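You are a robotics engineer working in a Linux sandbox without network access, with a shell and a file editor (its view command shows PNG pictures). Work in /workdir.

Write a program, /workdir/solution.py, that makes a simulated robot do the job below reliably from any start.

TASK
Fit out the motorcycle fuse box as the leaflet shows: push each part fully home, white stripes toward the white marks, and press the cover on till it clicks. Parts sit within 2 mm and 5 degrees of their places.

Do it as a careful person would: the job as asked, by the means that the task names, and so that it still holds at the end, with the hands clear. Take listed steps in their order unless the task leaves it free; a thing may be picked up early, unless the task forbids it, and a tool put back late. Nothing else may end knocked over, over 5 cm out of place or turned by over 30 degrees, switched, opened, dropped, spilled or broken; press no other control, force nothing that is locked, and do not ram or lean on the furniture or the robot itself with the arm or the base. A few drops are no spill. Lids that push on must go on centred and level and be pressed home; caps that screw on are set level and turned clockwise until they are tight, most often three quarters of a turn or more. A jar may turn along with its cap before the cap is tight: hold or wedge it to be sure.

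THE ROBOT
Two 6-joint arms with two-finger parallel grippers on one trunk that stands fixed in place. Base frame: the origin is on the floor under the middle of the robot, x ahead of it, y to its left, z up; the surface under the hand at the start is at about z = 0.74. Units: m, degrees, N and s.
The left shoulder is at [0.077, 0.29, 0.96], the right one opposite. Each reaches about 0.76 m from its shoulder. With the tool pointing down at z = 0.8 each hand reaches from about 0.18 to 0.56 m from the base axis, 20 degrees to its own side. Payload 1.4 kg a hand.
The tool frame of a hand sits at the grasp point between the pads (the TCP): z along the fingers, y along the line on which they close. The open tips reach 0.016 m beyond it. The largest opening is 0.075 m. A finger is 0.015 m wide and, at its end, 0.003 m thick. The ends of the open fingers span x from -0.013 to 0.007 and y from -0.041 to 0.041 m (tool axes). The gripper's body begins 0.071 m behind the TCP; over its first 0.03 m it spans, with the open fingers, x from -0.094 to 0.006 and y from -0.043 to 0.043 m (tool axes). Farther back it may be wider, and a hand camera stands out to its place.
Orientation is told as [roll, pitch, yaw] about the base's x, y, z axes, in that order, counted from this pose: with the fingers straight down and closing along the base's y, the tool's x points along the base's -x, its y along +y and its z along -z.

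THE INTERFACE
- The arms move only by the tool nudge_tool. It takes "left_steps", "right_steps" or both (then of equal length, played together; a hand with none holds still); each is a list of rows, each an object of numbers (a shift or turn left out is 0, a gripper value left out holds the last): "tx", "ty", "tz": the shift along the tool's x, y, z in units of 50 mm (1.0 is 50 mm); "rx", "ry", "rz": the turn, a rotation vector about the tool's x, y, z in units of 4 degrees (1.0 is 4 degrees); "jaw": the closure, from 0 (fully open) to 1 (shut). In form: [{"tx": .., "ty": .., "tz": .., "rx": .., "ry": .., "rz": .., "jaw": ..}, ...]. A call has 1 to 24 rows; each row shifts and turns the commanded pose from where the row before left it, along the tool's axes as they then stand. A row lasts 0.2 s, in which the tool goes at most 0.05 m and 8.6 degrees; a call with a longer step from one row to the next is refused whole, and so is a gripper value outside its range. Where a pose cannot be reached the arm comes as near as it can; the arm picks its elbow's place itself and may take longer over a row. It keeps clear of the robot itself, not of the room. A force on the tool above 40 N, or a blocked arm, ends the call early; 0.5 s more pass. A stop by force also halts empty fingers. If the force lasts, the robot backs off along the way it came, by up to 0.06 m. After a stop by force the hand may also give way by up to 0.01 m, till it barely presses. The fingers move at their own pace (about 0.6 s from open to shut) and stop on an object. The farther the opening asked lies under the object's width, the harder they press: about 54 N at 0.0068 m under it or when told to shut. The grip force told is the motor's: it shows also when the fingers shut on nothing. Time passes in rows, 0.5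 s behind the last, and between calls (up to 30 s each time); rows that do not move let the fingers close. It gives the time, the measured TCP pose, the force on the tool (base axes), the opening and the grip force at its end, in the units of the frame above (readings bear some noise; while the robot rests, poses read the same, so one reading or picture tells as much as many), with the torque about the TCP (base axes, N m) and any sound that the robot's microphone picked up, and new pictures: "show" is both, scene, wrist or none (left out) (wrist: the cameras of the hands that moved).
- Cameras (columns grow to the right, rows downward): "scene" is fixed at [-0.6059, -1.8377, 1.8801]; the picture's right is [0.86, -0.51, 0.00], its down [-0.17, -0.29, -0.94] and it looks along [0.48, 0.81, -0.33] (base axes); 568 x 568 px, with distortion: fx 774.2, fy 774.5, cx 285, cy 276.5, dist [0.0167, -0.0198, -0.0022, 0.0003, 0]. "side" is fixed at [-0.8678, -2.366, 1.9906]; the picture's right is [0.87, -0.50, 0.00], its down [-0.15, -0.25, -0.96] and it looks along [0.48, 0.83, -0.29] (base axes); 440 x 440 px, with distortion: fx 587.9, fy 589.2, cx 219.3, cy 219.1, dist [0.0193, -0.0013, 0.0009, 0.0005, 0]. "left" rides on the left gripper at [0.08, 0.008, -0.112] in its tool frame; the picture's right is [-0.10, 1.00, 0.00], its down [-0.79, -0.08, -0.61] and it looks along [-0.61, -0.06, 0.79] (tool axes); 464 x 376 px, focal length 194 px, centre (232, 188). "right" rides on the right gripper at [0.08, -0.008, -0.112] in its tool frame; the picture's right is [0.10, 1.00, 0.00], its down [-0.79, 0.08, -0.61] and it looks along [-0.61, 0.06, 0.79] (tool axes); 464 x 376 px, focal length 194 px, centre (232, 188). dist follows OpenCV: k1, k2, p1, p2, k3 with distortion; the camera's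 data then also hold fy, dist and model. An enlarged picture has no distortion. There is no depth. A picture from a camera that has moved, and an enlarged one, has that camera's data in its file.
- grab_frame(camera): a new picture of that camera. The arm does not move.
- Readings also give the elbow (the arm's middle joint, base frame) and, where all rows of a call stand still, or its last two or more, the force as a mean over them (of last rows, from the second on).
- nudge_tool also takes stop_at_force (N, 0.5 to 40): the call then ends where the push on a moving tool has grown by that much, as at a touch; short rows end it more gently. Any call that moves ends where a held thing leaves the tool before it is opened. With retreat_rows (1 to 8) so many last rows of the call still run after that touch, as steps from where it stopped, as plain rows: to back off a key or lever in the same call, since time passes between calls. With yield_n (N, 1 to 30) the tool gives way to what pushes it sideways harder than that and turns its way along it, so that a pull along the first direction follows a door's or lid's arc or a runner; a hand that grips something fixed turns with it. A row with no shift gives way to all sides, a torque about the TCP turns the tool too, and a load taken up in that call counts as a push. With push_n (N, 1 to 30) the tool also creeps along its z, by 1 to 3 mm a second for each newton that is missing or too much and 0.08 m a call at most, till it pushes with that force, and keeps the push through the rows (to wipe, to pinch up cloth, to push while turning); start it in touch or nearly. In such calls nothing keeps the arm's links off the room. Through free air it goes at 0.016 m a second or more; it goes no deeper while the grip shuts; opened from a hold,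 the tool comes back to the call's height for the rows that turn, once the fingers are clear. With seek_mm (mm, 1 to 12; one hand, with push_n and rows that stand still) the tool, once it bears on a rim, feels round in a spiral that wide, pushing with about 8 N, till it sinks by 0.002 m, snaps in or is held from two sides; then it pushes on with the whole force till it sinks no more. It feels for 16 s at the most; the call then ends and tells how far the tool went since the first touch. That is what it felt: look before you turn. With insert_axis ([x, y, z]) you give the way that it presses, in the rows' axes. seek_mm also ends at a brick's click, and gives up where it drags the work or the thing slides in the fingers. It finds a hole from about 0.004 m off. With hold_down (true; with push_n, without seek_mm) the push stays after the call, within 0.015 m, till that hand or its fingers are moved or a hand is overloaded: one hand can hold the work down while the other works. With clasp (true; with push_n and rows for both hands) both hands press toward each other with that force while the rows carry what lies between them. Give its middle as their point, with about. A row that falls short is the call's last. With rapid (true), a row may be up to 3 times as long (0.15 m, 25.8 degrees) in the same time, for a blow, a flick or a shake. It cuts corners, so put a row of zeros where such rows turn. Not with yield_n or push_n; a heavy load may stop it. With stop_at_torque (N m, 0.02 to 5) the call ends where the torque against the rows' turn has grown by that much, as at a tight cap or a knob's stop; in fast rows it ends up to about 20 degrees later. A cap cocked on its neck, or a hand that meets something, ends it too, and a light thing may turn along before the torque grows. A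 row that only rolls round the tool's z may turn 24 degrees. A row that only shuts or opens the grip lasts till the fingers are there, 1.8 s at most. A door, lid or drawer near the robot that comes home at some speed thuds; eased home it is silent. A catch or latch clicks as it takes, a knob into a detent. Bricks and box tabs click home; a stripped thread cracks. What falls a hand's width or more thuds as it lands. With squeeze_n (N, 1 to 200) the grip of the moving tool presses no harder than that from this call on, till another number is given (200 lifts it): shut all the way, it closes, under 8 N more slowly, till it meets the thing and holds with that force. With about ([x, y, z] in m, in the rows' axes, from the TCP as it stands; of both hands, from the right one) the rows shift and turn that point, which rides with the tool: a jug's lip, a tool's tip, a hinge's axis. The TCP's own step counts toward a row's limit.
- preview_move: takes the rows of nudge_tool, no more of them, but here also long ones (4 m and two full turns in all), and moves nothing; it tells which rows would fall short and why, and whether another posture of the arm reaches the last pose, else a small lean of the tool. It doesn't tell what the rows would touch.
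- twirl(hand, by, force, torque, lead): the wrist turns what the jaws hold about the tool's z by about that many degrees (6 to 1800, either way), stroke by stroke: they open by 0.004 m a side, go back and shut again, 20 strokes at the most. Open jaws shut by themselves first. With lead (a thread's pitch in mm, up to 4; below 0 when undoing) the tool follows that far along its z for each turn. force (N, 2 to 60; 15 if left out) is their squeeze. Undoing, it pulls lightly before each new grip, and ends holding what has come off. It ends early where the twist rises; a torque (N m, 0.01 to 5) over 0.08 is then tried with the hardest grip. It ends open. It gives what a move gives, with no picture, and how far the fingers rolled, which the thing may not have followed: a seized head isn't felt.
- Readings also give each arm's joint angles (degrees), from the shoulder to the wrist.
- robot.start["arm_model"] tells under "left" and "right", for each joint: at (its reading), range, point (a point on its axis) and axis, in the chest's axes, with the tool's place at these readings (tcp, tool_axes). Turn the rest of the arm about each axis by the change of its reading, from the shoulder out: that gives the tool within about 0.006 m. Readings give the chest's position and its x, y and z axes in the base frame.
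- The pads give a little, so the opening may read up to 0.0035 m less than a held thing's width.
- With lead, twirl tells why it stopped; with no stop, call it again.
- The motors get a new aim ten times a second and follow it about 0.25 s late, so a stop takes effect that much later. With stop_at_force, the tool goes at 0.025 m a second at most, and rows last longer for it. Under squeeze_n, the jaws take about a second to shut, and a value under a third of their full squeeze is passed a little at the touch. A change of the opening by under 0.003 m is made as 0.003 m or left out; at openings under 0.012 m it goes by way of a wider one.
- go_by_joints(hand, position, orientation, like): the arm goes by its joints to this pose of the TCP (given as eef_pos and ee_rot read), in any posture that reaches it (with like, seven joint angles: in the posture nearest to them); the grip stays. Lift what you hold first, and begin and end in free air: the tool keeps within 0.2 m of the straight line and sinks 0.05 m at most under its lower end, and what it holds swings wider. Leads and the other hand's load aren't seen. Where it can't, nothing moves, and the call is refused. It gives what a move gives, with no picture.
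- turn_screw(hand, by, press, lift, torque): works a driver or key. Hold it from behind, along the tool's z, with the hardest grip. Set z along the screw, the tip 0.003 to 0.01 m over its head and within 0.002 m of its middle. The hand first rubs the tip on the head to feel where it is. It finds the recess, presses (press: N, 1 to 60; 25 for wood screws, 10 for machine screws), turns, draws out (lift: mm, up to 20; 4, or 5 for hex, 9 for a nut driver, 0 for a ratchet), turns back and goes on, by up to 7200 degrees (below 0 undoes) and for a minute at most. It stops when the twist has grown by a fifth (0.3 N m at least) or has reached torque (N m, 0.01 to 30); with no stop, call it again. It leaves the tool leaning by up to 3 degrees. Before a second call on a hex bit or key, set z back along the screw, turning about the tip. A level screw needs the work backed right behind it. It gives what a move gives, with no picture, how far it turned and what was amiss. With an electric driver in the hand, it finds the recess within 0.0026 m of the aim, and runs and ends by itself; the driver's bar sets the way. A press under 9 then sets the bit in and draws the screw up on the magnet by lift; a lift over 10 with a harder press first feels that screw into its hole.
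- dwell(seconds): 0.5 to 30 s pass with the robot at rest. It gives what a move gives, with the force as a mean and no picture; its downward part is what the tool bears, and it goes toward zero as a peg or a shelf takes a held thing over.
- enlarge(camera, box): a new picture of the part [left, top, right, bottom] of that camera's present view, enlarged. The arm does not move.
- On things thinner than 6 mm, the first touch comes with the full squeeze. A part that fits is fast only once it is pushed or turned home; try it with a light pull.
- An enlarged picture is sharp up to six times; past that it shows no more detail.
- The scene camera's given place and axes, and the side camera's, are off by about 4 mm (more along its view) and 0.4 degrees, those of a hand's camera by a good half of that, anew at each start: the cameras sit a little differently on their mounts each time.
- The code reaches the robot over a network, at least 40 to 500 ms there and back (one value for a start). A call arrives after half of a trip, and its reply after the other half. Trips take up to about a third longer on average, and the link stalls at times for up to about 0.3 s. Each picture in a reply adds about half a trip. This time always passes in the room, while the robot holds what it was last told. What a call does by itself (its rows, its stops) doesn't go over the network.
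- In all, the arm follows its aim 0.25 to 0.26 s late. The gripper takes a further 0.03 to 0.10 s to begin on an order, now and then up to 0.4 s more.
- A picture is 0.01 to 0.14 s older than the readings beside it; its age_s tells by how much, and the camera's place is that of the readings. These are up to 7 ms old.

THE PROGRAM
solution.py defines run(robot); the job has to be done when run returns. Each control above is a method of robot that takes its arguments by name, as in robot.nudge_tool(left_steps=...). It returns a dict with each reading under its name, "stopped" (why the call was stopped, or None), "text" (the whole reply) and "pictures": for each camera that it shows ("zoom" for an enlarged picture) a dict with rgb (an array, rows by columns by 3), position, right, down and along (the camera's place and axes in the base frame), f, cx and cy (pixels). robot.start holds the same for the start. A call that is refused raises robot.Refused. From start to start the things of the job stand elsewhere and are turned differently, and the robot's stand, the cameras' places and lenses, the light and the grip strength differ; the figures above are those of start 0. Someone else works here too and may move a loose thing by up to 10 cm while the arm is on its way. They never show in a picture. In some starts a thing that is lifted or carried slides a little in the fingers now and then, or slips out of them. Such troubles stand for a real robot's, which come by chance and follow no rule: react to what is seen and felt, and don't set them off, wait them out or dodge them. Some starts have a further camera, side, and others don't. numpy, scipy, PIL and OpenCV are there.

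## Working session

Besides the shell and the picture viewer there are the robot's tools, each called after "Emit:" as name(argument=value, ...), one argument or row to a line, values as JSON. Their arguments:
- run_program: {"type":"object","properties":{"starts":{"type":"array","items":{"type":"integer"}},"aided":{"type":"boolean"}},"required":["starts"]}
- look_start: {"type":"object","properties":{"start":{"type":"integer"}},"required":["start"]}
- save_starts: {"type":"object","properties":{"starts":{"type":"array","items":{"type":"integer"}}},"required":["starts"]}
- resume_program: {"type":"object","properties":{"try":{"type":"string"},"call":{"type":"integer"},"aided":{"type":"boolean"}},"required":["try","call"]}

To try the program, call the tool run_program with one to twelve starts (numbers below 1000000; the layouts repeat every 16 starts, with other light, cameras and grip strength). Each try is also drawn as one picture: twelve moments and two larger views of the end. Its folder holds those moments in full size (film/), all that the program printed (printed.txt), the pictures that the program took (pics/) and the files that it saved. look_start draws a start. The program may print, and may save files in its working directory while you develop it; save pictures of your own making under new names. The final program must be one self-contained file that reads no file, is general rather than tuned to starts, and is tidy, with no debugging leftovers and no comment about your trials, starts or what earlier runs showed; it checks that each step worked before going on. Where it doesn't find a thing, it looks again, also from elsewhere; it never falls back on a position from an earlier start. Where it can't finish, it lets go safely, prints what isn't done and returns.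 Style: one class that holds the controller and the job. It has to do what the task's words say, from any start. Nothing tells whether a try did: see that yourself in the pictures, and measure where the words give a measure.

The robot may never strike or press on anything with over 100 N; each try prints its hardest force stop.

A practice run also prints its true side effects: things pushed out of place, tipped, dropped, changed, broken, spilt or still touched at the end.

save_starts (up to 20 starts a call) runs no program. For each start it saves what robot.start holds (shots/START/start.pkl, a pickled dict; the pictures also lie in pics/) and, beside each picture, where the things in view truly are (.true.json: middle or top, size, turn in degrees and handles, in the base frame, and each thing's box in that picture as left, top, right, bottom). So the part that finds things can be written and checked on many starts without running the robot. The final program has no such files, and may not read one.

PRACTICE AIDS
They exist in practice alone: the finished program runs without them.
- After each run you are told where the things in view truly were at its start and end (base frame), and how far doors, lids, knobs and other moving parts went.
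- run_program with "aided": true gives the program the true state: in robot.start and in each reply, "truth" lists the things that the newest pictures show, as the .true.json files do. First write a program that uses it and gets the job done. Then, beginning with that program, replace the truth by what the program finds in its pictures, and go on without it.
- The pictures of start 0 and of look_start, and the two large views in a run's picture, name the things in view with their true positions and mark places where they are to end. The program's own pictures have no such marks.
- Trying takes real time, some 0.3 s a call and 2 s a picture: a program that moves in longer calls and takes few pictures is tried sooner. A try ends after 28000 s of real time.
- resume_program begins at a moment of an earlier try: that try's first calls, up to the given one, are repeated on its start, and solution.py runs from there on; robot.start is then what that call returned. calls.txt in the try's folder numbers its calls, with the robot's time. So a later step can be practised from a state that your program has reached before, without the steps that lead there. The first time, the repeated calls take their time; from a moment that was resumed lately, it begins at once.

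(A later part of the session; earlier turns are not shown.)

Emit:
run_program(
  starts=[97,98,99,100,101,102,103,105,106,107,109,111],
)

```text
start 97: the program ran to its end; ended at 2018 s after 1383 calls; force stops 0; side effects: none; picture: runs/033_start97/film.png
truly, at the start (base frame, m): red blade fuse middle [0.494, 0.194, 0.742], turned -45.0 degrees; green blade fuse middle [0.436, 0.206, 0.742], turned 146.0 degrees; blue blade fuse middle [0.435, 0.034, 0.742], turned -157.0 degrees; orange blade fuse middle [0.393, 0.008, 0.742], turned -108.0 degrees; yellow blade fuse middle [0.326, 0.086, 0.742], turned -91.0 degrees; purple blade fuse middle [0.588, 0.494, 0.742], turned -82.0 degrees; black relay middle [0.686, -0.206, 0.754], turned 66.0 degrees; black relay middle [0.689, 0.013, 0.754], turned -58.0 degrees; black relay middle [0.376, -0.327, 0.754], turned -136.0 degrees; flasher can middle [0.32, 0.161, 0.755], turned -173.0 degrees; ignition module middle [0.59, -0.25, 0.772], turned -90.0 degrees; brown diode middle [0.38, 0.358, 0.746], turned -161.0 degrees; clear fuse cover middle [0.356, -0.097, 0.752], turned -126.0 degrees; relay holder middle [0.545, -0.25, 0.748], turned -90.0 degrees; fuse holder middle [0.535, 0.31, 0.748], turned -90.0 degrees
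truly, at the end (base frame, m): red blade fuse middle [0.51, 0.095, 0.777], turned 90.0 degrees; green blade fuse middle [0.51, 0.069, 0.777], turned -90.0 degrees; blue blade fuse middle [0.51, 0.043, 0.777], turned 90.0 degrees; orange blade fuse middle [0.51, 0.017, 0.777], turned 90.0 degrees; yellow blade fuse middle [0.51, -0.009, 0.777], turned 90.0 degrees; purple blade fuse middle [0.51, -0.035, 0.777], turned 90.0 degrees; black relay middle [0.562, 0.105, 0.782], turned -91.0 degrees; black relay middle [0.562, 0.005, 0.782], turned -91.0 degrees; black relay middle [0.562, 0.055, 0.782], turned -91.0 degrees; flasher can middle [0.562, -0.045, 0.786], turned -89.0 degrees; ignition module middle [0.614, 0.07, 0.791], turned -90.0 degrees; brown diode middle [0.613, -0.02, 0.779], turned 90.0 degrees; clear fuse cover middle [0.51, 0.03, 0.779], turned -90.0 degrees; fuse holder middle [0.535, 0.31, 0.748], turned -90.0 degrees; relay holder middle [0.545, -0.25, 0.748], turned -90.0 degrees
green fuse: the arm fell short
All parts are home and the cover is on.

start 98: the program ran to its end; ended at 2747 s after 1692 calls; force stops 6, the hardest at 42 N; side effects: none; picture: runs/033_start98/film.png
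truly, at the start (base frame, m): red blade fuse middle [0.442, 0.268, 0.742], turned -10.0 degrees; green blade fuse middle [0.408, 0.051, 0.742], turned -174.0 degrees; blue blade fuse middle [0.465, 0.16, 0.742], turned 180.0 degrees; orange blade fuse middle [0.638, 0.343, 0.742], turned -160.0 degrees; purple blade fuse middle [0.458, -0.159, 0.742], turned 179.0 degrees; black relay middle [0.488, -0.462, 0.754], turned -63.0 degrees; black relay middle [0.566, -0.23, 0.754], turned 162.0 degrees; black relay middle [0.492, -0.522, 0.754], turned 133.0 degrees; flasher can middle [0.358, 0.14, 0.755], turned -78.0 degrees; ignition module middle [0.737, -0.292, 0.752], turned -22.0 degrees; brown diode middle [0.464, 0.211, 0.746], turned -116.0 degrees; clear fuse cover middle [0.384, -0.153, 0.752], turned 93.0 degrees; relay holder middle [0.595, -0.35, 0.748], turned -90.0 degrees
truly, at the end (base frame, m): red blade fuse middle [0.56, -0.005, 0.777], turned -90.0 degrees; green blade fuse middle [0.56, -0.031, 0.777], turned 90.0 degrees; blue blade fuse middle [0.56, -0.057, 0.777], turned 90.0 degrees; orange blade fuse middle [0.56, -0.083, 0.777], turned 90.0 degrees; yellow blade fuse middle [0.56, -0.109, 0.777], turned -90.0 degrees; purple blade fuse middle [0.56, -0.135, 0.777], turned -90.0 degrees; black relay middle [0.611, -0.046, 0.784], turned -89.0 degrees; black relay middle [0.612, 0.004, 0.783], turned -89.0 degrees; black relay middle [0.612, -0.095, 0.782], turned -90.0 degrees; flasher can middle [0.612, -0.145, 0.786], turned -90.0 degrees; ignition module middle [0.665, -0.03, 0.791], turned -90.0 degrees; brown diode middle [0.664, -0.12, 0.779], turned -90.0 degrees; clear fuse cover middle [0.56, -0.07, 0.779], turned 90.0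 degrees; relay holder middle [0.595, -0.35, 0.748], turned -90.0 degrees
yellow fuse: the part is not where it was
yellow fuse: the part is not where it was
yellow fuse: the part is not where it was
yellow fuse: the part is not where it was
fan relay: the part is not where it was
All parts are home and the cover is on.

start 99: the program ran to its end; ended at 2831 s after 1634 calls; force stops 5, the hardest at 45 N; side effects: none; picture: runs/033_start99/film.png
truly, at the start (base frame, m): red blade fuse middle [0.704, 0.081, 0.742], turned -62.0 degrees; green blade fuse middle [0.582, 0.05, 0.742], turned -175.0 degrees; blue blade fuse middle [0.538, 0.041, 0.742], turned 165.0 degrees; orange blade fuse middle [0.401, -0.084, 0.742], turned -102.0 degrees; yellow blade fuse middle [0.456, 0.078, 0.742], turned -3.0 degrees; purple blade fuse middle [0.691, 0.037, 0.742], turned -101.0 degrees; black relay middle [0.426, -0.208, 0.754], turned 127.0 degrees; black relay middle [0.44, -0.442, 0.754], turned 75.0 degrees; black relay middle [0.621, -0.549, 0.754], turned 157.0 degrees; flasher can middle [0.357, 0.235, 0.755], turned -94.0 degrees; ignition module middle [0.44, -0.299, 0.752], turned 96.0 degrees; brown diode middle [0.481, 0.257, 0.746], turned -145.0 degrees; clear fuse cover middle [0.339, -0.114, 0.752], turned -95.0 degrees; fuse holder middle [0.585, 0.16, 0.748], turned -90.0 degrees; relay holder middle [0.595, -0.4, 0.748], turned -90.0 degrees
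truly, at the end (base frame, m): red blade fuse middle [0.56, -0.055, 0.777], turned -90.0 degrees; green blade fuse middle [0.56, -0.081, 0.777], turned -90.0 degrees; blue blade fuse middle [0.56, -0.107, 0.777], turned 90.0 degrees; orange blade fuse middle [0.56, -0.133, 0.777], turned 90.0 degrees; yellow blade fuse middle [0.56, -0.159, 0.777], turned -90.0 degrees; purple blade fuse middle [0.56, -0.185, 0.777], turned -90.0 degrees; black relay middle [0.612, -0.045, 0.782], turned -89.0 degrees; black relay middle [0.612, -0.145, 0.782], turned -90.0 degrees; black relay middle [0.612, -0.095, 0.782], turned -89.0 degrees; flasher can middle [0.612, -0.195, 0.786], turned -90.0 degrees; ignition module middle [0.664, -0.08, 0.791], turned -90.0 degrees; brown diode middle [0.664, -0.17, 0.779], turned -91.0 degrees; clear fuse cover middle [0.56, -0.12, 0.779], turned 90.0 degrees; relay holder middle [0.595, -0.4, 0.748], turned -90.0 degrees
ignition module: the arm fell short
ignition module: stopped in row 3 (right hand): the force on the tool passed its limit 
ignition module: stopped in row 6 (right hand): the force on the tool passed its limit 
ignition module: the fingers missed the part
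ignition module: the arm fell short
flasher: it does not go down
red fuse: it does not go down
All parts are home and the cover is on.

start 100: the program ran to its end; ended at 4071 s after 2282 calls; force stops 5, the hardest at 46 N; side effects: none; picture: runs/033_start100/film.png
truly, at the start (base frame, m): red blade fuse middle [0.37, 0.115, 0.742], turned 129.0 degrees; green blade fuse middle [0.472, -0.02, 0.742], turned -48.0 degrees; orange blade fuse middle [0.383, 0.0, 0.742], turned -147.0 degrees; yellow blade fuse middle [0.532, 0.103, 0.742], turned 157.0 degrees; purple blade fuse middle [0.708, 0.065, 0.742], turned 69.0 degrees; black relay middle [0.425, -0.303, 0.754], turned 0.0 degrees; black relay middle [0.573, -0.207, 0.756], turned -90.0 degrees; black relay middle [0.464, -0.368, 0.754], turned 149.0 degrees; flasher can middle [0.706, 0.151, 0.755], turned -179.0 degrees; ignition module middle [0.674, -0.249, 0.759], turned -27.0 degrees; brown diode middle [0.456, 0.329, 0.746], turned 162.0 degrees; clear fuse cover middle [0.438, -0.148, 0.752], turned 68.0 degrees; fuse holder middle [0.585, 0.21, 0.748], turned -90.0 degrees; relay holder middle [0.595, -0.35, 0.748], turned -90.0 degrees
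truly, at the end (base frame, m): red blade fuse middle [0.56, -0.005, 0.777], turned 90.0 degrees; green blade fuse middle [0.56, -0.031, 0.777], turned -90.0 degrees; blue blade fuse middle [0.56, -0.057, 0.777], turned 90.0 degrees; orange blade fuse middle [0.56, -0.083, 0.777], turned 90.0 degrees; yellow blade fuse middle [0.56, -0.109, 0.777], turned -90.0 degrees; purple blade fuse middle [0.56, -0.135, 0.777], turned 90.0 degrees; black relay middle [0.612, -0.095, 0.783], turned -90.0 degrees; black relay middle [0.612, 0.005, 0.783], turned -90.0 degrees; black relay middle [0.612, -0.045, 0.783], turned -90.0 degrees; flasher can middle [0.612, -0.145, 0.786], turned -89.0 degrees; ignition module middle [0.674, -0.249, 0.759], turned -27.0 degrees; brown diode middle [0.664, -0.12, 0.779], turned -90.0 degrees; clear fuse cover middle [0.56, -0.07, 0.779], turned -90.0 degrees; relay holder middle [0.595, -0.35, 0.748], turned -90.0 degrees; fuse holder middle [0.585, 0.21, 0.748], turned -90.0 degrees
ignition module: it is out of reach
ignition module: it is out of reach
ignition module: it is out of reach
ignition module: it is out of reach
ignition module: it is out of reach
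ignition module: it is out of reach
ignition module: it is out of reach
ignition module: it is out of reach
ignition module: it is out of reach
ignition module: it is out of reach
ignition module: it is out of reach
ignition module: it is out of reach
lights relay: the arm fell short
lights relay: it was not found
lights relay: it was not found
lights relay: it was not found
lights relay: it was not found
lights relay: it was not found
lights relay: it was not found
lights relay: it was not found
fan relay: it does not go down
green fuse: it does not go down
Not done: ignition module, lights relay

start 101: the program ran to its end; ended at 1939 s after 1312 calls; force stops 2, the hardest at 47 N; side effects: none; picture: runs/033_start101/film.png
truly, at the start (base frame, m): red blade fuse middle [0.648, 0.074, 0.742], turned 139.0 degrees; green blade fuse middle [0.423, -0.144, 0.742], turned 58.0 degrees; orange blade fuse middle [0.364, -0.112, 0.742], turned -145.0 degrees; yellow blade fuse middle [0.485, -0.014, 0.742], turned -122.0 degrees; purple blade fuse middle [0.245, -0.032, 0.742], turned 147.0 degrees; black relay middle [0.401, -0.365, 0.754], turned 49.0 degrees; black relay middle [0.435, -0.429, 0.754], turned -84.0 degrees; black relay middle [0.375, -0.215, 0.754], turned 156.0 degrees; flasher can middle [0.496, 0.255, 0.755], turned 137.0 degrees; ignition module middle [0.314, -0.303, 0.752], turned -101.0 degrees; brown diode middle [0.543, 0.011, 0.746], turned -134.0 degrees; clear fuse cover middle [0.362, -0.015, 0.752], turned -4.0 degrees; fuse holder middle [0.535, 0.11, 0.748], turned -90.0 degrees
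truly, at the end (base frame, m): red blade fuse middle [0.51, -0.105, 0.777], turned -90.0 degrees; green blade fuse middle [0.51, -0.131, 0.777], turned 90.0 degrees; blue blade fuse middle [0.51, -0.157, 0.777], turned -90.0 degrees; orange blade fuse middle [0.51, -0.183, 0.777], turned -90.0 degrees; yellow blade fuse middle [0.51, -0.209, 0.777], turned -90.0 degrees; purple blade fuse middle [0.51, -0.235, 0.777], turned -90.0 degrees; black relay middle [0.562, -0.095, 0.783], turned -90.0 degrees; black relay middle [0.562, -0.145, 0.782], turned -90.0 degrees; black relay middle [0.562, -0.195, 0.782], turned -90.0 degrees; flasher can middle [0.562, -0.245, 0.786], turned -90.0 degrees; ignition module middle [0.614, -0.13, 0.79], turned -90.0 degrees; brown diode middle [0.614, -0.22, 0.779], turned -90.0 degrees; clear fuse cover middle [0.51, -0.17, 0.779], turned 90.0 degrees; relay holder middle [0.545, -0.45, 0.748], turned -90.0 degrees
diode: the fingers missed the part
blue fuse: stopped in row 19 (right hand): the force on the tool passed its limit
All parts are home and the cover is on.

start 102: the program ran to its end; ended at 2493 s after 1520 calls; force stops 29, the hardest at 42 N; side effects: none; picture: runs/033_start102/film.png
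truly, at the start (base frame, m): red blade fuse middle [0.368, 0.273, 0.742], turned 74.0 degrees; green blade fuse middle [0.418, 0.151, 0.742], turned -67.0 degrees; blue blade fuse middle [0.417, 0.037, 0.742], turned 89.0 degrees; orange blade fuse middle [0.656, 0.168, 0.742], turned 66.0 degrees; yellow blade fuse middle [0.487, 0.313, 0.742], turned 163.0 degrees; purple blade fuse middle [0.641, 0.1, 0.742], turned 51.0 degrees; black relay middle [0.372, -0.279, 0.754], turned -150.0 degrees; black relay middle [0.727, -0.275, 0.754], turned -38.0 degrees; black relay middle [0.493, -0.234, 0.754], turned -65.0 degrees; flasher can middle [0.695, 0.07, 0.755], turned 86.0 degrees; ignition module middle [0.541, -0.215, 0.754], turned 112.0 degrees; brown diode middle [0.527, 0.098, 0.746], turned -169.0 degrees; clear fuse cover middle [0.322, -0.076, 0.752], turned 43.0 degrees; fuse holder middle [0.535, 0.21, 0.748], turned -90.0 degrees
truly, at the end (base frame, m): red blade fuse middle [0.51, -0.005, 0.777], turned 90.0 degrees; green blade fuse middle [0.51, -0.031, 0.777], turned 90.0 degrees; blue blade fuse middle [0.51, -0.057, 0.777], turned 90.0 degrees; orange blade fuse middle [0.51, -0.083, 0.777], turned -90.0 degrees; yellow blade fuse middle [0.51, -0.109, 0.777], turned 90.0 degrees; purple blade fuse middle [0.51, -0.135, 0.777], turned -90.0 degrees; black relay middle [0.562, -0.045, 0.782], turned -91.0 degrees; black relay middle [0.752, -0.221, 0.754], turned -53.0 degrees; black relay middle [0.562, 0.005, 0.782], turned -91.0 degrees; flasher can middle [0.372, -0.185, 0.762], turned -26.0 degrees; ignition module middle [0.614, -0.03, 0.79], turned -90.0 degrees; brown diode middle [0.614, -0.12, 0.779], turned -90.0 degrees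; clear fuse cover middle [0.51, -0.07, 0.779], turned -90.0 degrees; relay holder middle [0.545, -0.35, 0.748], turned -90.0 degrees
fan relay: the fingers missed the part
fan relay: the fingers missed the part
fan relay: it is out of reach
fan relay: stopped in row 8 (right hand): the held thing left the tool; the comma
fan relay: stopped in row 5 (right hand): the force on the tool passed its limit 
fan relay: stopped in row 4 (right hand): the force on the tool passed its limit 
fan relay: stopped in row 4 (right hand): the force on the tool passed its limit 
fan relay: stopped in row 4 (right hand): the force on the tool passed its limit 
fan relay: stopped in row 4 (right hand): the force on the tool passed its limit 
fan relay: stopped in row 4 (right hand): the force on the tool passed its limit 
fan relay: stopped in row 7 (right hand): the force on the tool passed its limit 
fan relay: stopped in row 4 (right hand): the force on the tool passed its limit 
put_aside: stopped in row 3 (right hand): the force on the tool passed its limit 
put_aside: stopped in row 4 (right hand): the force on the tool passed its limit 
put_aside: stopped in row 4 (right hand): the force on the tool passed its limit 
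flasher: stopped in row 4 (right hand): the held thing left the tool; the comma
flasher: it does not go down
flasher: it does not go down
flasher: it does not go down
flasher: it does not go down
flasher: it does not go down
flasher: it does not go down
flasher: it does not go down
Not done: fan relay, flasher

start 103: the program ran to its end; ended at 1847 s after 1256 calls; force stops 1, the hardest at 40 N; side effects: none; picture: runs/033_start103/film.png
truly, at the start (base frame, m): red blade fuse middle [0.551, 0.095, 0.742], turned -38.0 degrees; green blade fuse middle [0.623, 0.106, 0.742], turned -33.0 degrees; blue blade fuse middle [0.485, 0.319, 0.742], turned -52.0 degrees; orange blade fuse middle [0.36, 0.194, 0.742], turned 46.0 degrees; yellow blade fuse middle [0.518, 0.133, 0.742], turned 118.0 degrees; purple blade fuse middle [0.691, 0.062, 0.742], turned 97.0 degrees; black relay middle [0.329, -0.209, 0.754], turned 33.0 degrees; black relay middle [0.682, -0.103, 0.754], turned 122.0 degrees; black relay middle [0.69, -0.3, 0.754], turned -45.0 degrees; flasher can middle [0.302, 0.261, 0.755], turned -141.0 degrees; ignition module middle [0.38, -0.353, 0.752], turned -168.0 degrees; brown diode middle [0.484, 0.078, 0.746], turned 55.0 degrees; clear fuse cover middle [0.382, -0.046, 0.752], turned 108.0 degrees; fuse holder middle [0.535, 0.21, 0.748], turned -90.0 degrees; relay holder middle [0.545, -0.35, 0.748], turned -90.0 degrees
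truly, at the end (base frame, m): red blade fuse middle [0.51, -0.005, 0.777], turned 90.0 degrees; green blade fuse middle [0.51, -0.031, 0.777], turned 90.0 degrees; blue blade fuse middle [0.51, -0.057, 0.777], turned -90.0 degrees; orange blade fuse middle [0.51, -0.083, 0.777], turned 90.0 degrees; yellow blade fuse middle [0.51, -0.109, 0.777], turned 90.0 degrees; purple blade fuse middle [0.51, -0.135, 0.777], turned 90.0 degrees; black relay middle [0.562, 0.005, 0.782], turned -90.0 degrees; black relay middle [0.562, -0.045, 0.782], turned -90.0 degrees; black relay middle [0.562, -0.095, 0.782], turned -90.0 degrees; flasher can middle [0.562, -0.145, 0.786], turned -90.0 degrees; ignition module middle [0.615, -0.031, 0.791], turned -90.0 degrees; brown diode middle [0.614, -0.12, 0.779], turned -90.0 degrees; clear fuse cover middle [0.51, -0.07, 0.779], turned 90.0 degrees; relay holder middle [0.545, -0.35, 0.748], turned -90.0 degrees; fuse holder middle [0.535, 0.21, 0.748], turned -90.0 degrees
purple fuse: stopped in row 1 (left hand): the held thing left the tool; the comman
purple fuse: it is out of reach
park: there is no free way
All parts are home and the cover is on.

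start 105: the program ran to its end; ended at 2098 s after 1515 calls; force stops 4, the hardest at 46 N; side effects: none; picture: runs/033_start105/film.png
truly, at the start (base frame, m): red blade fuse middle [0.317, 0.035, 0.742], turned 125.0 degrees; green blade fuse middle [0.313, 0.206, 0.742], turned 102.0 degrees; blue blade fuse middle [0.595, 0.292, 0.742], turned 23.0 degrees; orange blade fuse middle [0.643, 0.189, 0.742], turned -121.0 degrees; yellow blade fuse middle [0.47, 0.372, 0.742], turned 176.0 degrees; purple blade fuse middle [0.426, 0.027, 0.742], turned 145.0 degrees; black relay middle [0.538, 0.073, 0.754], turned -95.0 degrees; black relay middle [0.565, -0.475, 0.754], turned -10.0 degrees; black relay middle [0.327, -0.295, 0.754], turned 143.0 degrees; flasher can middle [0.683, 0.32, 0.755], turned -33.0 degrees; ignition module middle [0.498, -0.276, 0.752], turned -67.0 degrees; brown diode middle [0.638, 0.102, 0.746], turned 100.0 degrees; clear fuse cover middle [0.352, -0.115, 0.752], turned -124.0 degrees; fuse holder middle [0.535, 0.21, 0.748], turned -90.0 degrees; relay holder middle [0.609, -0.335, 0.748], turned -94.0 degrees
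truly, at the end (base frame, m): red blade fuse middle [0.51, -0.005, 0.777], turned -90.0 degrees; green blade fuse middle [0.51, -0.031, 0.777], turned 90.0 degrees; blue blade fuse middle [0.51, -0.057, 0.777], turned 90.0 degrees; orange blade fuse middle [0.51, -0.083, 0.777], turned -90.0 degrees; yellow blade fuse middle [0.51, -0.109, 0.777], turned 90.0 degrees; purple blade fuse middle [0.51, -0.135, 0.777], turned 90.0 degrees; black relay middle [0.562, 0.005, 0.782], turned -89.0 degrees; black relay middle [0.562, -0.095, 0.783], turned -90.0 degrees; black relay middle [0.562, -0.045, 0.783], turned -91.0 degrees; flasher can middle [0.562, -0.145, 0.786], turned -90.0 degrees; ignition module middle [0.614, -0.03, 0.791], turned -90.0 degrees; brown diode middle [0.614, -0.12, 0.779], turned -90.0 degrees; clear fuse cover middle [0.51, -0.07, 0.779], turned -90.0 degrees; fuse holder middle [0.535, 0.21, 0.748], turned -90.0 degrees; relay holder middle [0.609, -0.335, 0.748], turned -94.0 degrees; leaflet middle [0.792, 0.052, 0.873], turned -93.0 degrees
orange fuse: the part is not where it was
fan relay: it does not go down
park: there is no free way
park: there is no free way
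park: there is no free way
All parts are home and the cover is on.

start 106: the program ran to its end; ended at 2297 s after 1505 calls; force stops 1, the hardest at 43 N; side effects: none; picture: runs/033_start106/film.png
truly, at the start (base frame, m): red blade fuse middle [0.358, 0.131, 0.742], turned -10.0 degrees; green blade fuse middle [0.463, 0.211, 0.742], turned -52.0 degrees; blue blade fuse middle [0.355, 0.077, 0.742], turned 153.0 degrees; orange blade fuse middle [0.57, 0.218, 0.742], turned -165.0 degrees; yellow blade fuse middle [0.562, 0.259, 0.742], turned -133.0 degrees; black relay middle [0.39, -0.327, 0.754], turned -41.0 degrees; black relay middle [0.665, -0.436, 0.754], turned 8.0 degrees; black relay middle [0.521, -0.332, 0.754], turned -158.0 degrees; flasher can middle [0.353, -0.056, 0.755], turned 30.0 degrees; ignition module middle [0.34, -0.507, 0.752], turned 102.0 degrees; brown diode middle [0.701, 0.114, 0.746], turned 175.0 degrees; clear fuse cover middle [0.324, -0.236, 0.752], turned -4.0 degrees; relay holder middle [0.545, -0.45, 0.748], turned -90.0 degrees; fuse holder middle [0.535, 0.11, 0.748], turned -90.0 degrees
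truly, at the end (base frame, m): red blade fuse middle [0.51, -0.105, 0.777], turned -90.0 degrees; green blade fuse middle [0.51, -0.131, 0.777], turned 90.0 degrees; blue blade fuse middle [0.51, -0.157, 0.777], turned -90.0 degrees; orange blade fuse middle [0.51, -0.183, 0.777], turned -90.0 degrees; yellow blade fuse middle [0.51, -0.209, 0.777], turned 90.0 degrees; purple blade fuse middle [0.51, -0.235, 0.777], turned 90.0 degrees; black relay middle [0.562, -0.195, 0.782], turned -90.0 degrees; black relay middle [0.562, -0.095, 0.782], turned -90.0 degrees; black relay middle [0.562, -0.145, 0.782], turned -90.0 degrees; flasher can middle [0.562, -0.245, 0.786], turned -90.0 degrees; ignition module middle [0.614, -0.13, 0.79], turned -90.0 degrees; brown diode middle [0.614, -0.22, 0.779], turned -90.0 degrees; clear fuse cover middle [0.51, -0.17, 0.779], turned -90.0 degrees; relay holder middle [0.545, -0.45, 0.748], turned -90.0 degrees
diode: the arm fell short
blue fuse: it does not go down
All parts are home and the cover is on.

start 107: the program ran to its end; ended at 2098 s after 1408 calls; force stops 0; side effects: none; picture: runs/033_start107/film.png
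truly, at the start (base frame, m): red blade fuse middle [0.443, 0.061, 0.742], turned -118.0 degrees; green blade fuse middle [0.344, 0.252, 0.742], turned -153.0 degrees; blue blade fuse middle [0.682, 0.123, 0.742], turned -58.0 degrees; orange blade fuse middle [0.676, 0.193, 0.742], turned 48.0 degrees; yellow blade fuse middle [0.617, 0.154, 0.742], turned 6.0 degrees; purple blade fuse middle [0.37, 0.051, 0.742], turned -153.0 degrees; black relay middle [0.459, -0.389, 0.754], turned 122.0 degrees; black relay middle [0.494, -0.184, 0.754], turned -164.0 degrees; black relay middle [0.525, -0.467, 0.754], turned 45.0 degrees; flasher can middle [0.512, 0.4, 0.755], turned 93.0 degrees; ignition module middle [0.409, -0.299, 0.752], turned -159.0 degrees; brown diode middle [0.688, -0.065, 0.746], turned 67.0 degrees; clear fuse cover middle [0.353, -0.089, 0.752], turned -98.0 degrees; fuse holder middle [0.535, 0.26, 0.748], turned -90.0 degrees; relay holder middle [0.545, -0.3, 0.748], turned -90.0 degrees
truly, at the end (base frame, m): red blade fuse middle [0.51, 0.045, 0.777], turned -90.0 degrees; green blade fuse middle [0.51, 0.019, 0.777], turned 90.0 degrees; blue blade fuse middle [0.51, -0.007, 0.777], turned 90.0 degrees; orange blade fuse middle [0.51, -0.033, 0.777], turned 90.0 degrees; yellow blade fuse middle [0.51, -0.059, 0.777], turned -90.0 degrees; purple blade fuse middle [0.51, -0.085, 0.777], turned 90.0 degrees; black relay middle [0.562, -0.045, 0.783], turned -90.0 degrees; black relay middle [0.562, 0.005, 0.782], turned -91.0 degrees; black relay middle [0.562, 0.055, 0.782], turned -90.0 degrees; flasher can middle [0.562, -0.095, 0.786], turned -90.0 degrees; ignition module middle [0.614, 0.02, 0.79], turned -90.0 degrees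; brown diode middle [0.613, -0.07, 0.779], turned 90.0 degrees; clear fuse cover middle [0.51, -0.02, 0.779], turned -90.0 degrees; relay holder middle [0.545, -0.3, 0.748], turned -90.0 degrees; fuse holder middle [0.535, 0.26, 0.748], turned -90.0 degrees
start relay: the part is not where it was
All parts are home and the cover is on.

start 109: the program ran to its end; ended at 1990 s after 1338 calls; force stops 0; side effects: none; picture: runs/033_start109/film.png
truly, at the start (base frame, m): red blade fuse middle [0.355, 0.164, 0.742], turned 51.0 degrees; green blade fuse middle [0.357, 0.286, 0.742], turned -112.0 degrees; blue blade fuse middle [0.492, 0.196, 0.742], turned 143.0 degrees; orange blade fuse middle [0.333, 0.077, 0.742], turned 79.0 degrees; yellow blade fuse middle [0.41, 0.168, 0.742], turned 104.0 degrees; purple blade fuse middle [0.668, -0.038, 0.742], turned -161.0 degrees; black relay middle [0.385, -0.06, 0.754], turned -78.0 degrees; black relay middle [0.764, -0.064, 0.754], turned 29.0 degrees; black relay middle [0.48, -0.404, 0.754], turned -23.0 degrees; flasher can middle [0.585, 0.21, 0.755], turned -134.0 degrees; ignition module middle [0.616, -0.432, 0.752], turned 49.0 degrees; brown diode middle [0.412, 0.074, 0.746], turned 29.0 degrees; clear fuse cover middle [0.304, -0.169, 0.752], turned 70.0 degrees; relay holder middle [0.545, -0.25, 0.748], turned -90.0 degrees; fuse holder middle [0.535, 0.31, 0.748], turned -90.0 degrees
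truly, at the end (base frame, m): red blade fuse middle [0.51, 0.095, 0.777], turned 90.0 degrees; green blade fuse middle [0.51, 0.069, 0.777], turned -90.0 degrees; blue blade fuse middle [0.51, 0.043, 0.777], turned 90.0 degrees; orange blade fuse middle [0.51, 0.017, 0.777], turned 90.0 degrees; yellow blade fuse middle [0.51, -0.009, 0.777], turned 90.0 degrees; purple blade fuse middle [0.51, -0.035, 0.777], turned -90.0 degrees; black relay middle [0.562, 0.105, 0.782], turned -90.0 degrees; black relay middle [0.562, 0.055, 0.782], turned -90.0 degrees; black relay middle [0.562, 0.005, 0.782], turned -91.0 degrees; flasher can middle [0.562, -0.045, 0.786], turned -90.0 degrees; ignition module middle [0.614, 0.07, 0.791], turned -89.0 degrees; brown diode middle [0.614, -0.02, 0.779], turned -90.0 degrees; clear fuse cover middle [0.51, 0.03, 0.779], turned -90.0 degrees; fuse holder middle [0.535, 0.31, 0.748], turned -90.0 degrees; relay holder middle [0.545, -0.25, 0.748], turned -90.0 degrees
purple fuse: the part is not where it was
green fuse: the arm fell short
orange fuse: the arm fell short
cover: it does not go down
All parts are home and the cover is on.

start 111: the program ran to its end; ended at 2126 s after 1478 calls; force stops 1, the hardest at 40 N; side effects: none; picture: runs/033_start111/film.png
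truly, at the start (base frame, m): red blade fuse middle [0.479, 0.109, 0.742], turned 77.0 degrees; green blade fuse middle [0.549, 0.401, 0.742], turned -120.0 degrees; orange blade fuse middle [0.628, 0.15, 0.742], turned -136.0 degrees; yellow blade fuse middle [0.471, 0.26, 0.742], turned 7.0 degrees; purple blade fuse middle [0.482, 0.067, 0.742], turned 11.0 degrees; black relay middle [0.435, -0.116, 0.754], turned 176.0 degrees; black relay middle [0.743, -0.382, 0.754], turned -160.0 degrees; black relay middle [0.756, -0.317, 0.754], turned 168.0 degrees; flasher can middle [0.361, 0.144, 0.755], turned -162.0 degrees; ignition module middle [0.715, -0.227, 0.752], turned 8.0 degrees; brown diode middle [0.336, 0.265, 0.746], turned 13.0 degrees; clear fuse cover middle [0.385, -0.014, 0.752], turned 24.0 degrees; fuse holder middle [0.585, 0.26, 0.748], turned -90.0 degrees; relay holder middle [0.595, -0.3, 0.748], turned -90.0 degrees
truly, at the end (base frame, m): red blade fuse middle [0.56, 0.045, 0.777], turned -90.0 degrees; green blade fuse middle [0.56, 0.019, 0.777], turned 90.0 degrees; blue blade fuse middle [0.56, -0.007, 0.777], turned -90.0 degrees; orange blade fuse middle [0.56, -0.033, 0.777], turned -90.0 degrees; yellow blade fuse middle [0.56, -0.059, 0.777], turned -90.0 degrees; purple blade fuse middle [0.56, -0.085, 0.777], turned 90.0 degrees; black relay middle [0.612, 0.055, 0.782], turned -91.0 degrees; black relay middle [0.612, 0.005, 0.783], turned -90.0 degrees; black relay middle [0.612, -0.045, 0.782], turned -89.0 degrees; flasher can middle [0.612, -0.095, 0.786], turned -89.0 degrees; ignition module middle [0.664, 0.02, 0.791], turned -90.0 degrees; brown diode middle [0.664, -0.07, 0.779], turned -90.0 degrees; clear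 fuse cover middle [0.56, -0.02, 0.779], turned -90.0 degrees; relay holder middle [0.595, -0.3, 0.748], turned -90.0 degrees; fuse holder middle [0.585, 0.26, 0.748], turned -90.0 degrees
orange fuse: stopped in row 4 (left hand): the held thing left the tool; the comman
red fuse: the fingers missed the part
green fuse: the part is not where it was
All parts are home and the cover is on.
```

```bash
cd /workdir; cp solution.py dev/out/sol_033.py; ls runs/033_start98 | grep -v '^d[0-9]' | head -40; for s in 98; do grep -E '^(>|!!|##)' runs/033_start$s/trace.txt | cut -c1-170 | sed -n 1,60p; done
```

```text
calls.txt
film
film.png
pics
printed.txt
solution.py
state_0184.pkl
state_0219.pkl
state_0289.pkl
state_0324.pkl
state_0387.pkl
state_0456.pkl
state_0527.pkl
state_0604.pkl
state_0714.pkl
state_0794.pkl
state_0896.pkl
state_0996.pkl
state_1082.pkl
state_1167.pkl
state_1289.pkl
state_1439.pkl
trace.txt
## call 184 orange fuse t=296 cpu=62
> pick_up @189 orange fuse left c[-0.3 0 -0.9] z[-0.4 -0.9 0.1] a37 p[ 4 14  2] 2.4 [635 350 741]
> lay_down @203 left [361 -3 743]
## call 219 yellow fuse t=372 cpu=70
> drag @224 yellow fuse
> touch_down @224 left yellow fuse [-7 74 -41 23 0 -90]
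> pick_up @247 yellow fuse left c[0.6 0 0.8] z[0.5 0.7 -0.5] a18 p[ -6 -14  10] 2.6 [688 203 742]
!! TROUBLE @252 yellow fuse the part is not where it was bring_out/move/pick_up/come_down_on/track
> pick_up @259 yellow fuse left c[-0.9 0 0.3] z[-0.2 -0.7 -0.7] a17 p[ 1 14 11] 3.5 [687 199 741]
!! TROUBLE @264 yellow fuse the part is not where it was bring_out/move/pick_up/come_down_on/track
> pick_up @271 yellow fuse left c[-0.8 0 0.6] z[-0.5 -0.7 -0.6] a18 p[ 8 14 14] 3.1 [689 201 744]
!! TROUBLE @276 yellow fuse the part is not where it was bring_out/move/pick_up/come_down_on/track
> pick_up @283 yellow fuse left c[0.5 0 0.9] z[0.6 0.7 -0.4] a18 p[ -5 -14   7] 3.7 [689 204 742]
!! TROUBLE @288 yellow fuse the part is not where it was bring_out/move/pick_up/come_down_on/track
## call 289 ignition module t=515 cpu=106
> pick_up @291 ignition module right c[0 0.2 -1] z[-0.7 -0.7 -0.1] a299 p[ 4 28 22] 1.4 [729 -276 753]
> lay_down @304 right [286 52 752]
## call 324 ignition module t=604 cpu=132
> pick_up @324 ignition module left c[0 1 0] z[-1 0 -0.1] a238 p[12  0 15] 3.2 [286 54 752]
> hand_over @336 left c[0 1 0] z[-1 0 -0.1] a292 p[10 -1 15] -> c[0 1 0] z[0.8 0 -0.7] a134 p[-11   0  44] 3.2
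> insert @353 right c[0 1 0] z[0.8 0 -0.6] a133 p[-12   2  44] 2.1 [29 68 -44 20 -22 20]
> seat ignition module HOME ['heard: snap']
## call 387 diode t=715 cpu=144
> pick_up @395 diode left c[0 -1 0] z[1 0 -0.2] a31 p[-18   0   4] 3.9 [464 221 746]
> hand_over @406 left c[0 -1 0] z[1 0 -0.2] a34 p[-17   0   4] -> c[0 -1 0] z[-0.7 0 -0.7] a45 p[ 8  0 26] 3.2
> insert @422 right c[0 -1 0] z[-0.7 0 -0.7] a57 p[ 8 -1 25] 1.5 [19 65 -36 21 -13 15]
> seat diode HOME ['heard: snap']
## call 456 start relay t=828 cpu=157
> pick_up @461 start relay right c[-1 0 0] z[0 1 0.2] a173 p[  0 -12   0] 2.9 [546 -220 755]
> hand_over @478 right c[-1 0 0] z[0 1 0.2] a196 p[  1 -10  -1] -> c[0 1 0] z[0.8 0 -0.7] a121 p[-7  0 30] 2.6
> insert @497 left c[0 1 0] z[0.8 0 -0.7] a151 p[-7  1 28] 1.5 [-33 63 -30 15 23 -21]
> seat start relay HOME ['heard: snap']
## call 527 lights relay t=937 cpu=163
> pick_up @532 lights relay right c[1 0 0] z[0 1 0] a457 p[ 0 -2 11] 2.9 [471 -458 754]
> hand_over @545 right c[1 0 0] z[0 1 0] a491 p[ 0 -1 12] -> c[0 1 0] z[0.8 0 -0.6] a134 p[-4  0 29] 3.1
> insert @560 left c[0 1 0] z[0.8 0 -0.5] a144 p[-6 -1 28] 1.8 [-38 68 -36 10 30 -22]
> seat lights relay HOME ['heard: snap']
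## call 604 fan relay t=1051 cpu=168
> pick_up @609 fan relay right c[-1 0 0] z[0 1 0.1] a487 p[ 0 -3  5] 0.1 [463 -507 754]
> lay_down @624 right [293 26 754]
> pick_up @634 fan relay left c[1 0 0] z[0 1 0] a514 p[ 0 -2 15] 1.9 [293 26 754]
!! TROUBLE @640 fan relay the part is not where it was fit/fetch/pick_up/come_down_on/track
> pick_up @647 fan relay left c[0 1 0] z[0.9 0 0.4] a252 p[-4  0 -2] 2.5 [294 21 753]
> hand_over @660 left c[0 1 0] z[0.9 0 0.4] a229 p[-4  0 -3] -> c[0 1 0] z[0.6 0 -0.8] a114 p[-4  0 31] 1.8
> insert @676 right c[0 1 0] z[0.6 0 -0.8] a132 p[-5  0 30] 0.7 [23 60 -31 29 -13 20]
> seat fan relay HOME ['heard: snap']
## call 714 flasher t=1226 cpu=178
> pick_up @716 flasher left c[-0.9 0.3 0] z[0.3 0.9 0.2] a234 p[ -4 -11   1] 2.1 [338 154 754]
> hand_over @727 left c[-0.9 0.3 0] z[0.3 0.9 0.2] a226 p[ -4 -10   0] -> c[0.2 1 0] z[0.5 -0.1 -0.9] a148 p[-6  1 38] 1.9
> insert @743 right c[0.2 1 0] z[0.5 -0.1 -0.9] a179 p[-5  0 36] 0.8 [18 63 -41 43 -13 27]
> seat flasher HOME ['heard: snap']
## call 794 red fuse t=1347 cpu=186
> pick_up @799 red fuse left c[-1 0 0] z[0 -1 0] a23 p[ 0 14  0] 3.0 [441 279 743]
> hand_over @811 left c[-1 0 0] z[0 -1 0] a35 p[ 0 12  0] -> c[0 -1 0] z[-0.6 0 -0.8] a61 p[ 5  0 21] 2.3
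> insert @828 right c[0 -1 0] z[-0.6 0 -0.8] a46 p[ 7 -3 22] 1.3 [34 61 -32 32 -20 32]
> seat red fuse HOME ['heard: snap']
## call 896 green fuse t=1495 cpu=193
> pick_up @901 green fuse left c[1 0 0] z[0 -1 0] a16 p[ 0 16  7] 1.3 [396 65 740]
> lay_down @914 left [362 62 743]
> pick_up @924 green fuse left c[-1 0 0] z[0 -1 0] a24 p[ 0 14 -1] 2.9 [362 62 743]
```

View /workdir/runs/033_start98/film.png

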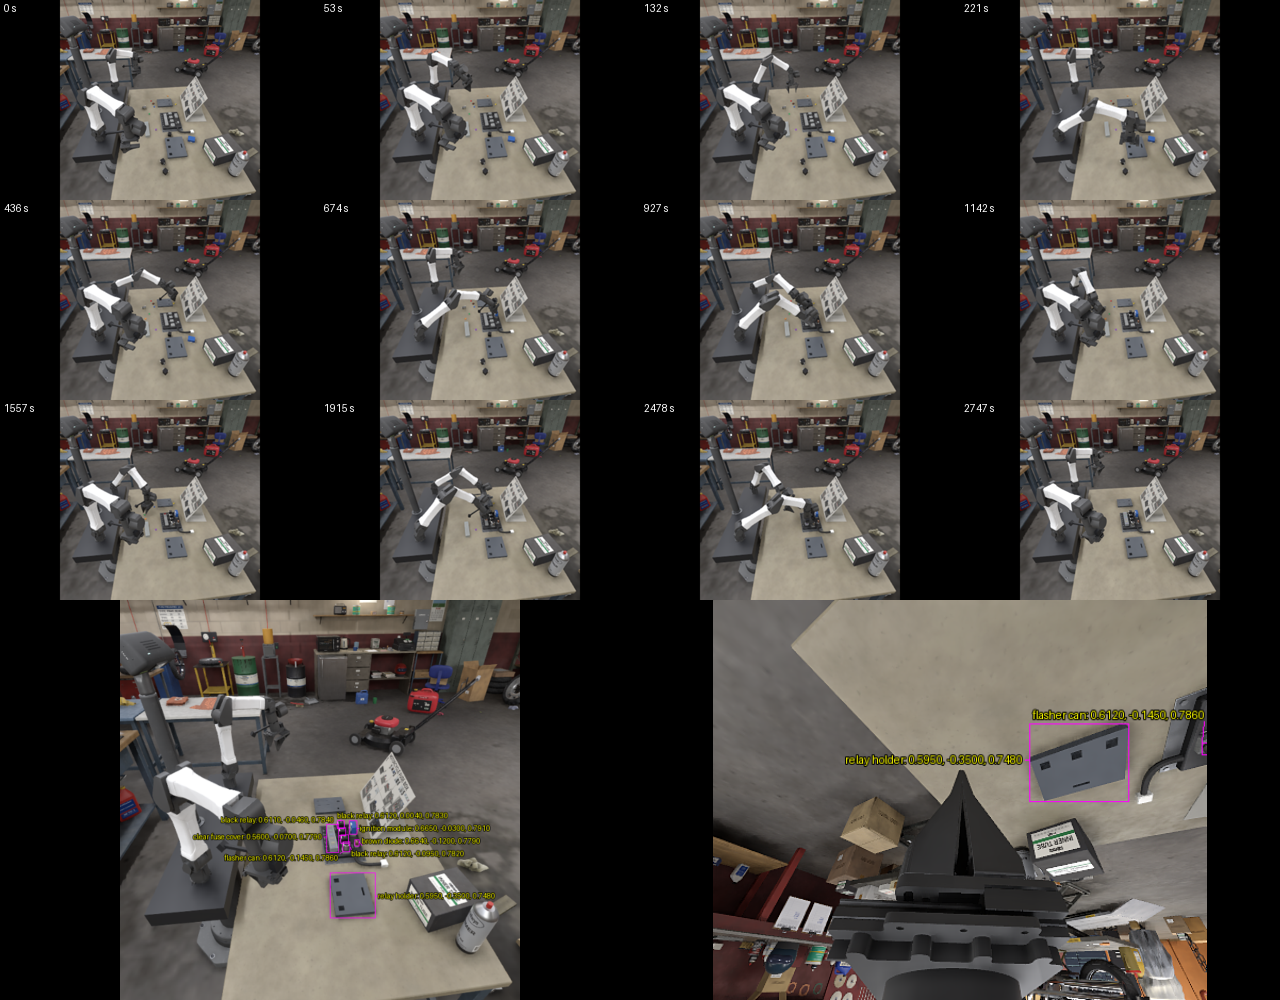

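```bash
cd /workdir; awk '/^> insert @560/,/^## call 604/' runs/033_start98/trace.txt | cut -c1-150 | grep -v '^  d[0-9]' | head -40; echo; awk '/^> insert @497/,/^## call 527/' runs/033_start98/trace.txt | cut -c1-150 | grep -v '^  d[0-9]' | head -30; cat runs/033_start98/printed.txt | tail -3 | cut -c1-300
```

```text
> insert @560 left c[0 1 0] z[0.8 0 -0.5] a144 p[-6 -1 28] 1.8 [-38 68 -36 10 30 -22]
  over [2.4 2.8 35.2 -0.2 0.1 0.2]
  settle [-0.9 0.7 -0.3] [-1 0.6 -1.9] [0.4 -0.6 0] [-0.4 0 -1.8] [-0.5 0.2 -2] [1.4 -1.4 2.1]
  over [0.2 -3.2 13.7 -0.4 -0.2 -0.3]
  settle [0.1 -3 1.2] [-0.9 -1.6 -1.1] [-0.8 0.3 -2.6] [0.4 0.5 0.8] [0 1 0.1] [1.5 -0.4 3.2]
  over [1.4 -1 16.7 -0.2 -0.1 0]
  settle [1.4 -0.9 4.2] [-1.4 1.4 -2.9] [0.1 0 0.3]
  over [0.4 -0.5 14.1 -0.1 -0.1 0.2]
  over [0.1 -0.1 7.6 0.8 -1.2 0.4]
  bear 14 [-10 4 15] [-0.8 0.6 2.3 1.7 -1.3]
  bear 18 [-10 3 19] [-1.5 1.1 0.1 2.3 -1.8]
  bear 22 [-6 2 21] [-3.5 1.5 -4.1 2.9 -2]
  bear 26 [-6 3 26] [-5.8 3.1 -9.3 3.6 -1.8]
  bear 30 [-6 2 28] [-7.2 4.7 -16.2 4.5 -1.1]
  bear 34 [-6 3 36] [-8.7 5.1 -19.3 4.6 -1.1]
  call 599 row 5 (left hand): the force on the tool passed its limit at 42 N (the readings are from after the stop); the commanded pose is now the mea
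  bear 2 [7 -3 -27] [1.9 -2.6 11.4 2.4 -4.3]
  over [0.3 0.1 1 2 -2.1 0.4]
> seat lights relay HOME ['heard: snap']
## call 604 fan relay t=1051 cpu=168

> insert @497 left c[0 1 0] z[0.8 0 -0.7] a151 p[-7  1 28] 1.5 [-33 63 -30 15 23 -21]
  over [-3.2 2.7 30.6 0.3 -0.3 -0.7]
  settle [1.6 -0.6 2.6] [0 0.7 -0.8] [0.2 0.6 -0.4] [1.7 -0.5 2.2] [0.8 -0.5 0.7] [-0.3 0 -0.7]
  over [-0.6 0.6 11.8 0.3 0.9 -0.1]
  over [0.3 -0.1 6.5 0.9 0.5 0.6]
  bear 14 [-8 3 15] [-0.8 0.5 2.7 1.7 0.3]
  bear 18 [-6 1 19] [-2 1.8 -2.5 1.9 0.2]
  bear 22 [-7 2 22] [-2.6 1.9 -3.4 2.2 0.5]
  call 522  ['heard: snap'] [-6 3 26] 27.0
  bear 26 [-6 3 26] [-5.9 2.3 -9.3 2.7 1.1]
  bear 2 [4 -3 2] [-1.6 1 -0.4 2.3 0.1]
  over [0 -0.2 0.3 1.5 0.8 0.5]
> seat start relay HOME ['heard: snap']
## call 527 lights relay t=937 cpu=163
yellow fuse: the part is not where it was
fan relay: the part is not where it was
All parts are home and the cover is on.
```

```bash
cd /workdir; grep -E '^(>|!!|##)' runs/033_start100/trace.txt | cut -c1-170 | grep -v 'out of reach' | grep -v '> drag' | sed -n 1,45p
```

```text
## call 140 ignition module t=229 cpu=29
## call 164 flasher t=319 cpu=106
> pick_up @169 flasher left c[0 0 -1] z[-0.4 0.9 0] a176 p[  9 -16  12] 1.1 [713 153 752]
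> lay_down @183 left [336 41 755]
## call 197 purple fuse t=400 cpu=113
> pick_up @200 purple fuse left c[-0.2 0 -1] z[0.8 -0.6 -0.2] a20 p[-9 13  5] 2.6 [718 61 742]
> lay_down @215 left [362 -88 743]
## call 231 blue fuse t=466 cpu=120
> touch_down @236 left blue fuse [-9 74 -42 20 1 89]
## call 261 ignition module t=532 cpu=135
## call 312 diode t=774 cpu=356
> pick_up @317 diode left c[0 1 0] z[1 0 0] a44 p[-17   0   3] 3.6 [457 314 745]
> hand_over @328 left c[0 1 0] z[1 0 0] a46 p[-17   1   4] -> c[0 -1 0] z[-0.7 0 -0.7] a58 p[11  0 22] 3.2
> insert @345 right c[0 -1 0] z[-0.7 0 -0.7] a68 p[11  1 21] 1.5 [19 65 -35 22 -12 16]
> seat diode HOME ['heard: snap']
## call 373 start relay t=922 cpu=382
> pick_up @381 start relay right c[-1 0 0] z[0 1 0.3] a233 p[  0 -11   2] 2.4 [581 -214 756]
> hand_over @394 right c[-1 0 0] z[0 1 0.3] a277 p[  0 -10   4] -> c[0 1 0] z[0.7 0 -0.7] a115 p[-6  0 31] 2.5
> insert @411 left c[0 1 0] z[0.7 0 -0.7] a113 p[-5  0 31] 1.1 [-33 62 -35 22 22 -27]
> seat start relay HOME ['heard: snap']
## call 441 lights relay t=1032 cpu=392
> pick_up @446 lights relay right c[-1 0 0] z[0 1 0.2] a173 p[  0 -12   0] 3.1 [472 -378 753]
> hand_over @457 right c[-1 0 0] z[0 1 0.2] a203 p[  0 -11   0] -> c[0 1 0] z[0.8 0 -0.7] a121 p[-7  0 30] 3.0
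> insert @477 left c[0 1 0] z[0.8 0 -0.7] a121 p[-6  0 30] 1.5 [-39 66 -39 17 28 -29]
!! TROUBLE @502 lights relay the arm fell short fit/carry_on/insert/let_go/grip/command
!! TROUBLE @616 lights relay it was not found fit/fetch/find
!! TROUBLE @712 lights relay it was not found fit/fetch/find
!! TROUBLE @827 lights relay it was not found fit/fetch/find
!! TROUBLE @940 lights relay it was not found fit/fetch/find
!! TROUBLE @1050 lights relay it was not found fit/fetch/find
!! TROUBLE @1153 lights relay it was not found fit/fetch/find
!! TROUBLE @1255 lights relay it was not found fit/fetch/find
## call 1255 fan relay t=2420 cpu=486
> pick_up @1260 fan relay right c[1 0 0] z[0 1 0] a461 p[ 0 -2 11] 3.7 [444 -315 754]
> hand_over @1275 right c[1 0 0] z[0 1 0] a453 p[ 0 -2 11] -> c[0 1 0] z[0.8 0 -0.6] a134 p[-4  0 29] 3.6
> insert @1290 left c[0 1 0] z[0.8 0 -0.6] a123 p[-3  0 29] 2.8 [-43 74 -51 15 35 -28]
!! TROUBLE @1324 fan relay it does not go down fit/carry_on/insert
> insert @1326 left c[0 1 0] z[0.8 0 -0.5] a123 p[-3  0 29] 3.3 [-44 74 -49 13 36 -28]
> seat fan relay HOME ['heard: snap']
## call 1354 flasher t=2561 cpu=494
> pick_up @1356 flasher left c[1 -0.1 0] z[0.1 1 0] a363 p[ -2 -11  20] 1.9 [340 38 753]
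> hand_over @1370 left c[1 -0.1 0] z[0.1 1 0] a369 p[ -1 -11  21] -> c[0.2 1 0] z[0.6 -0.1 -0.8] a146 p[-4  1 37] 1.8
> insert @1389 right c[0.2 1 0] z[0.6 -0.1 -0.8] a146 p[-4  0 37] 0.7 [18 56 -25 28 -16 25]
> seat flasher HOME ['heard: snap']
## call 1415 red fuse t=2661 cpu=500
```

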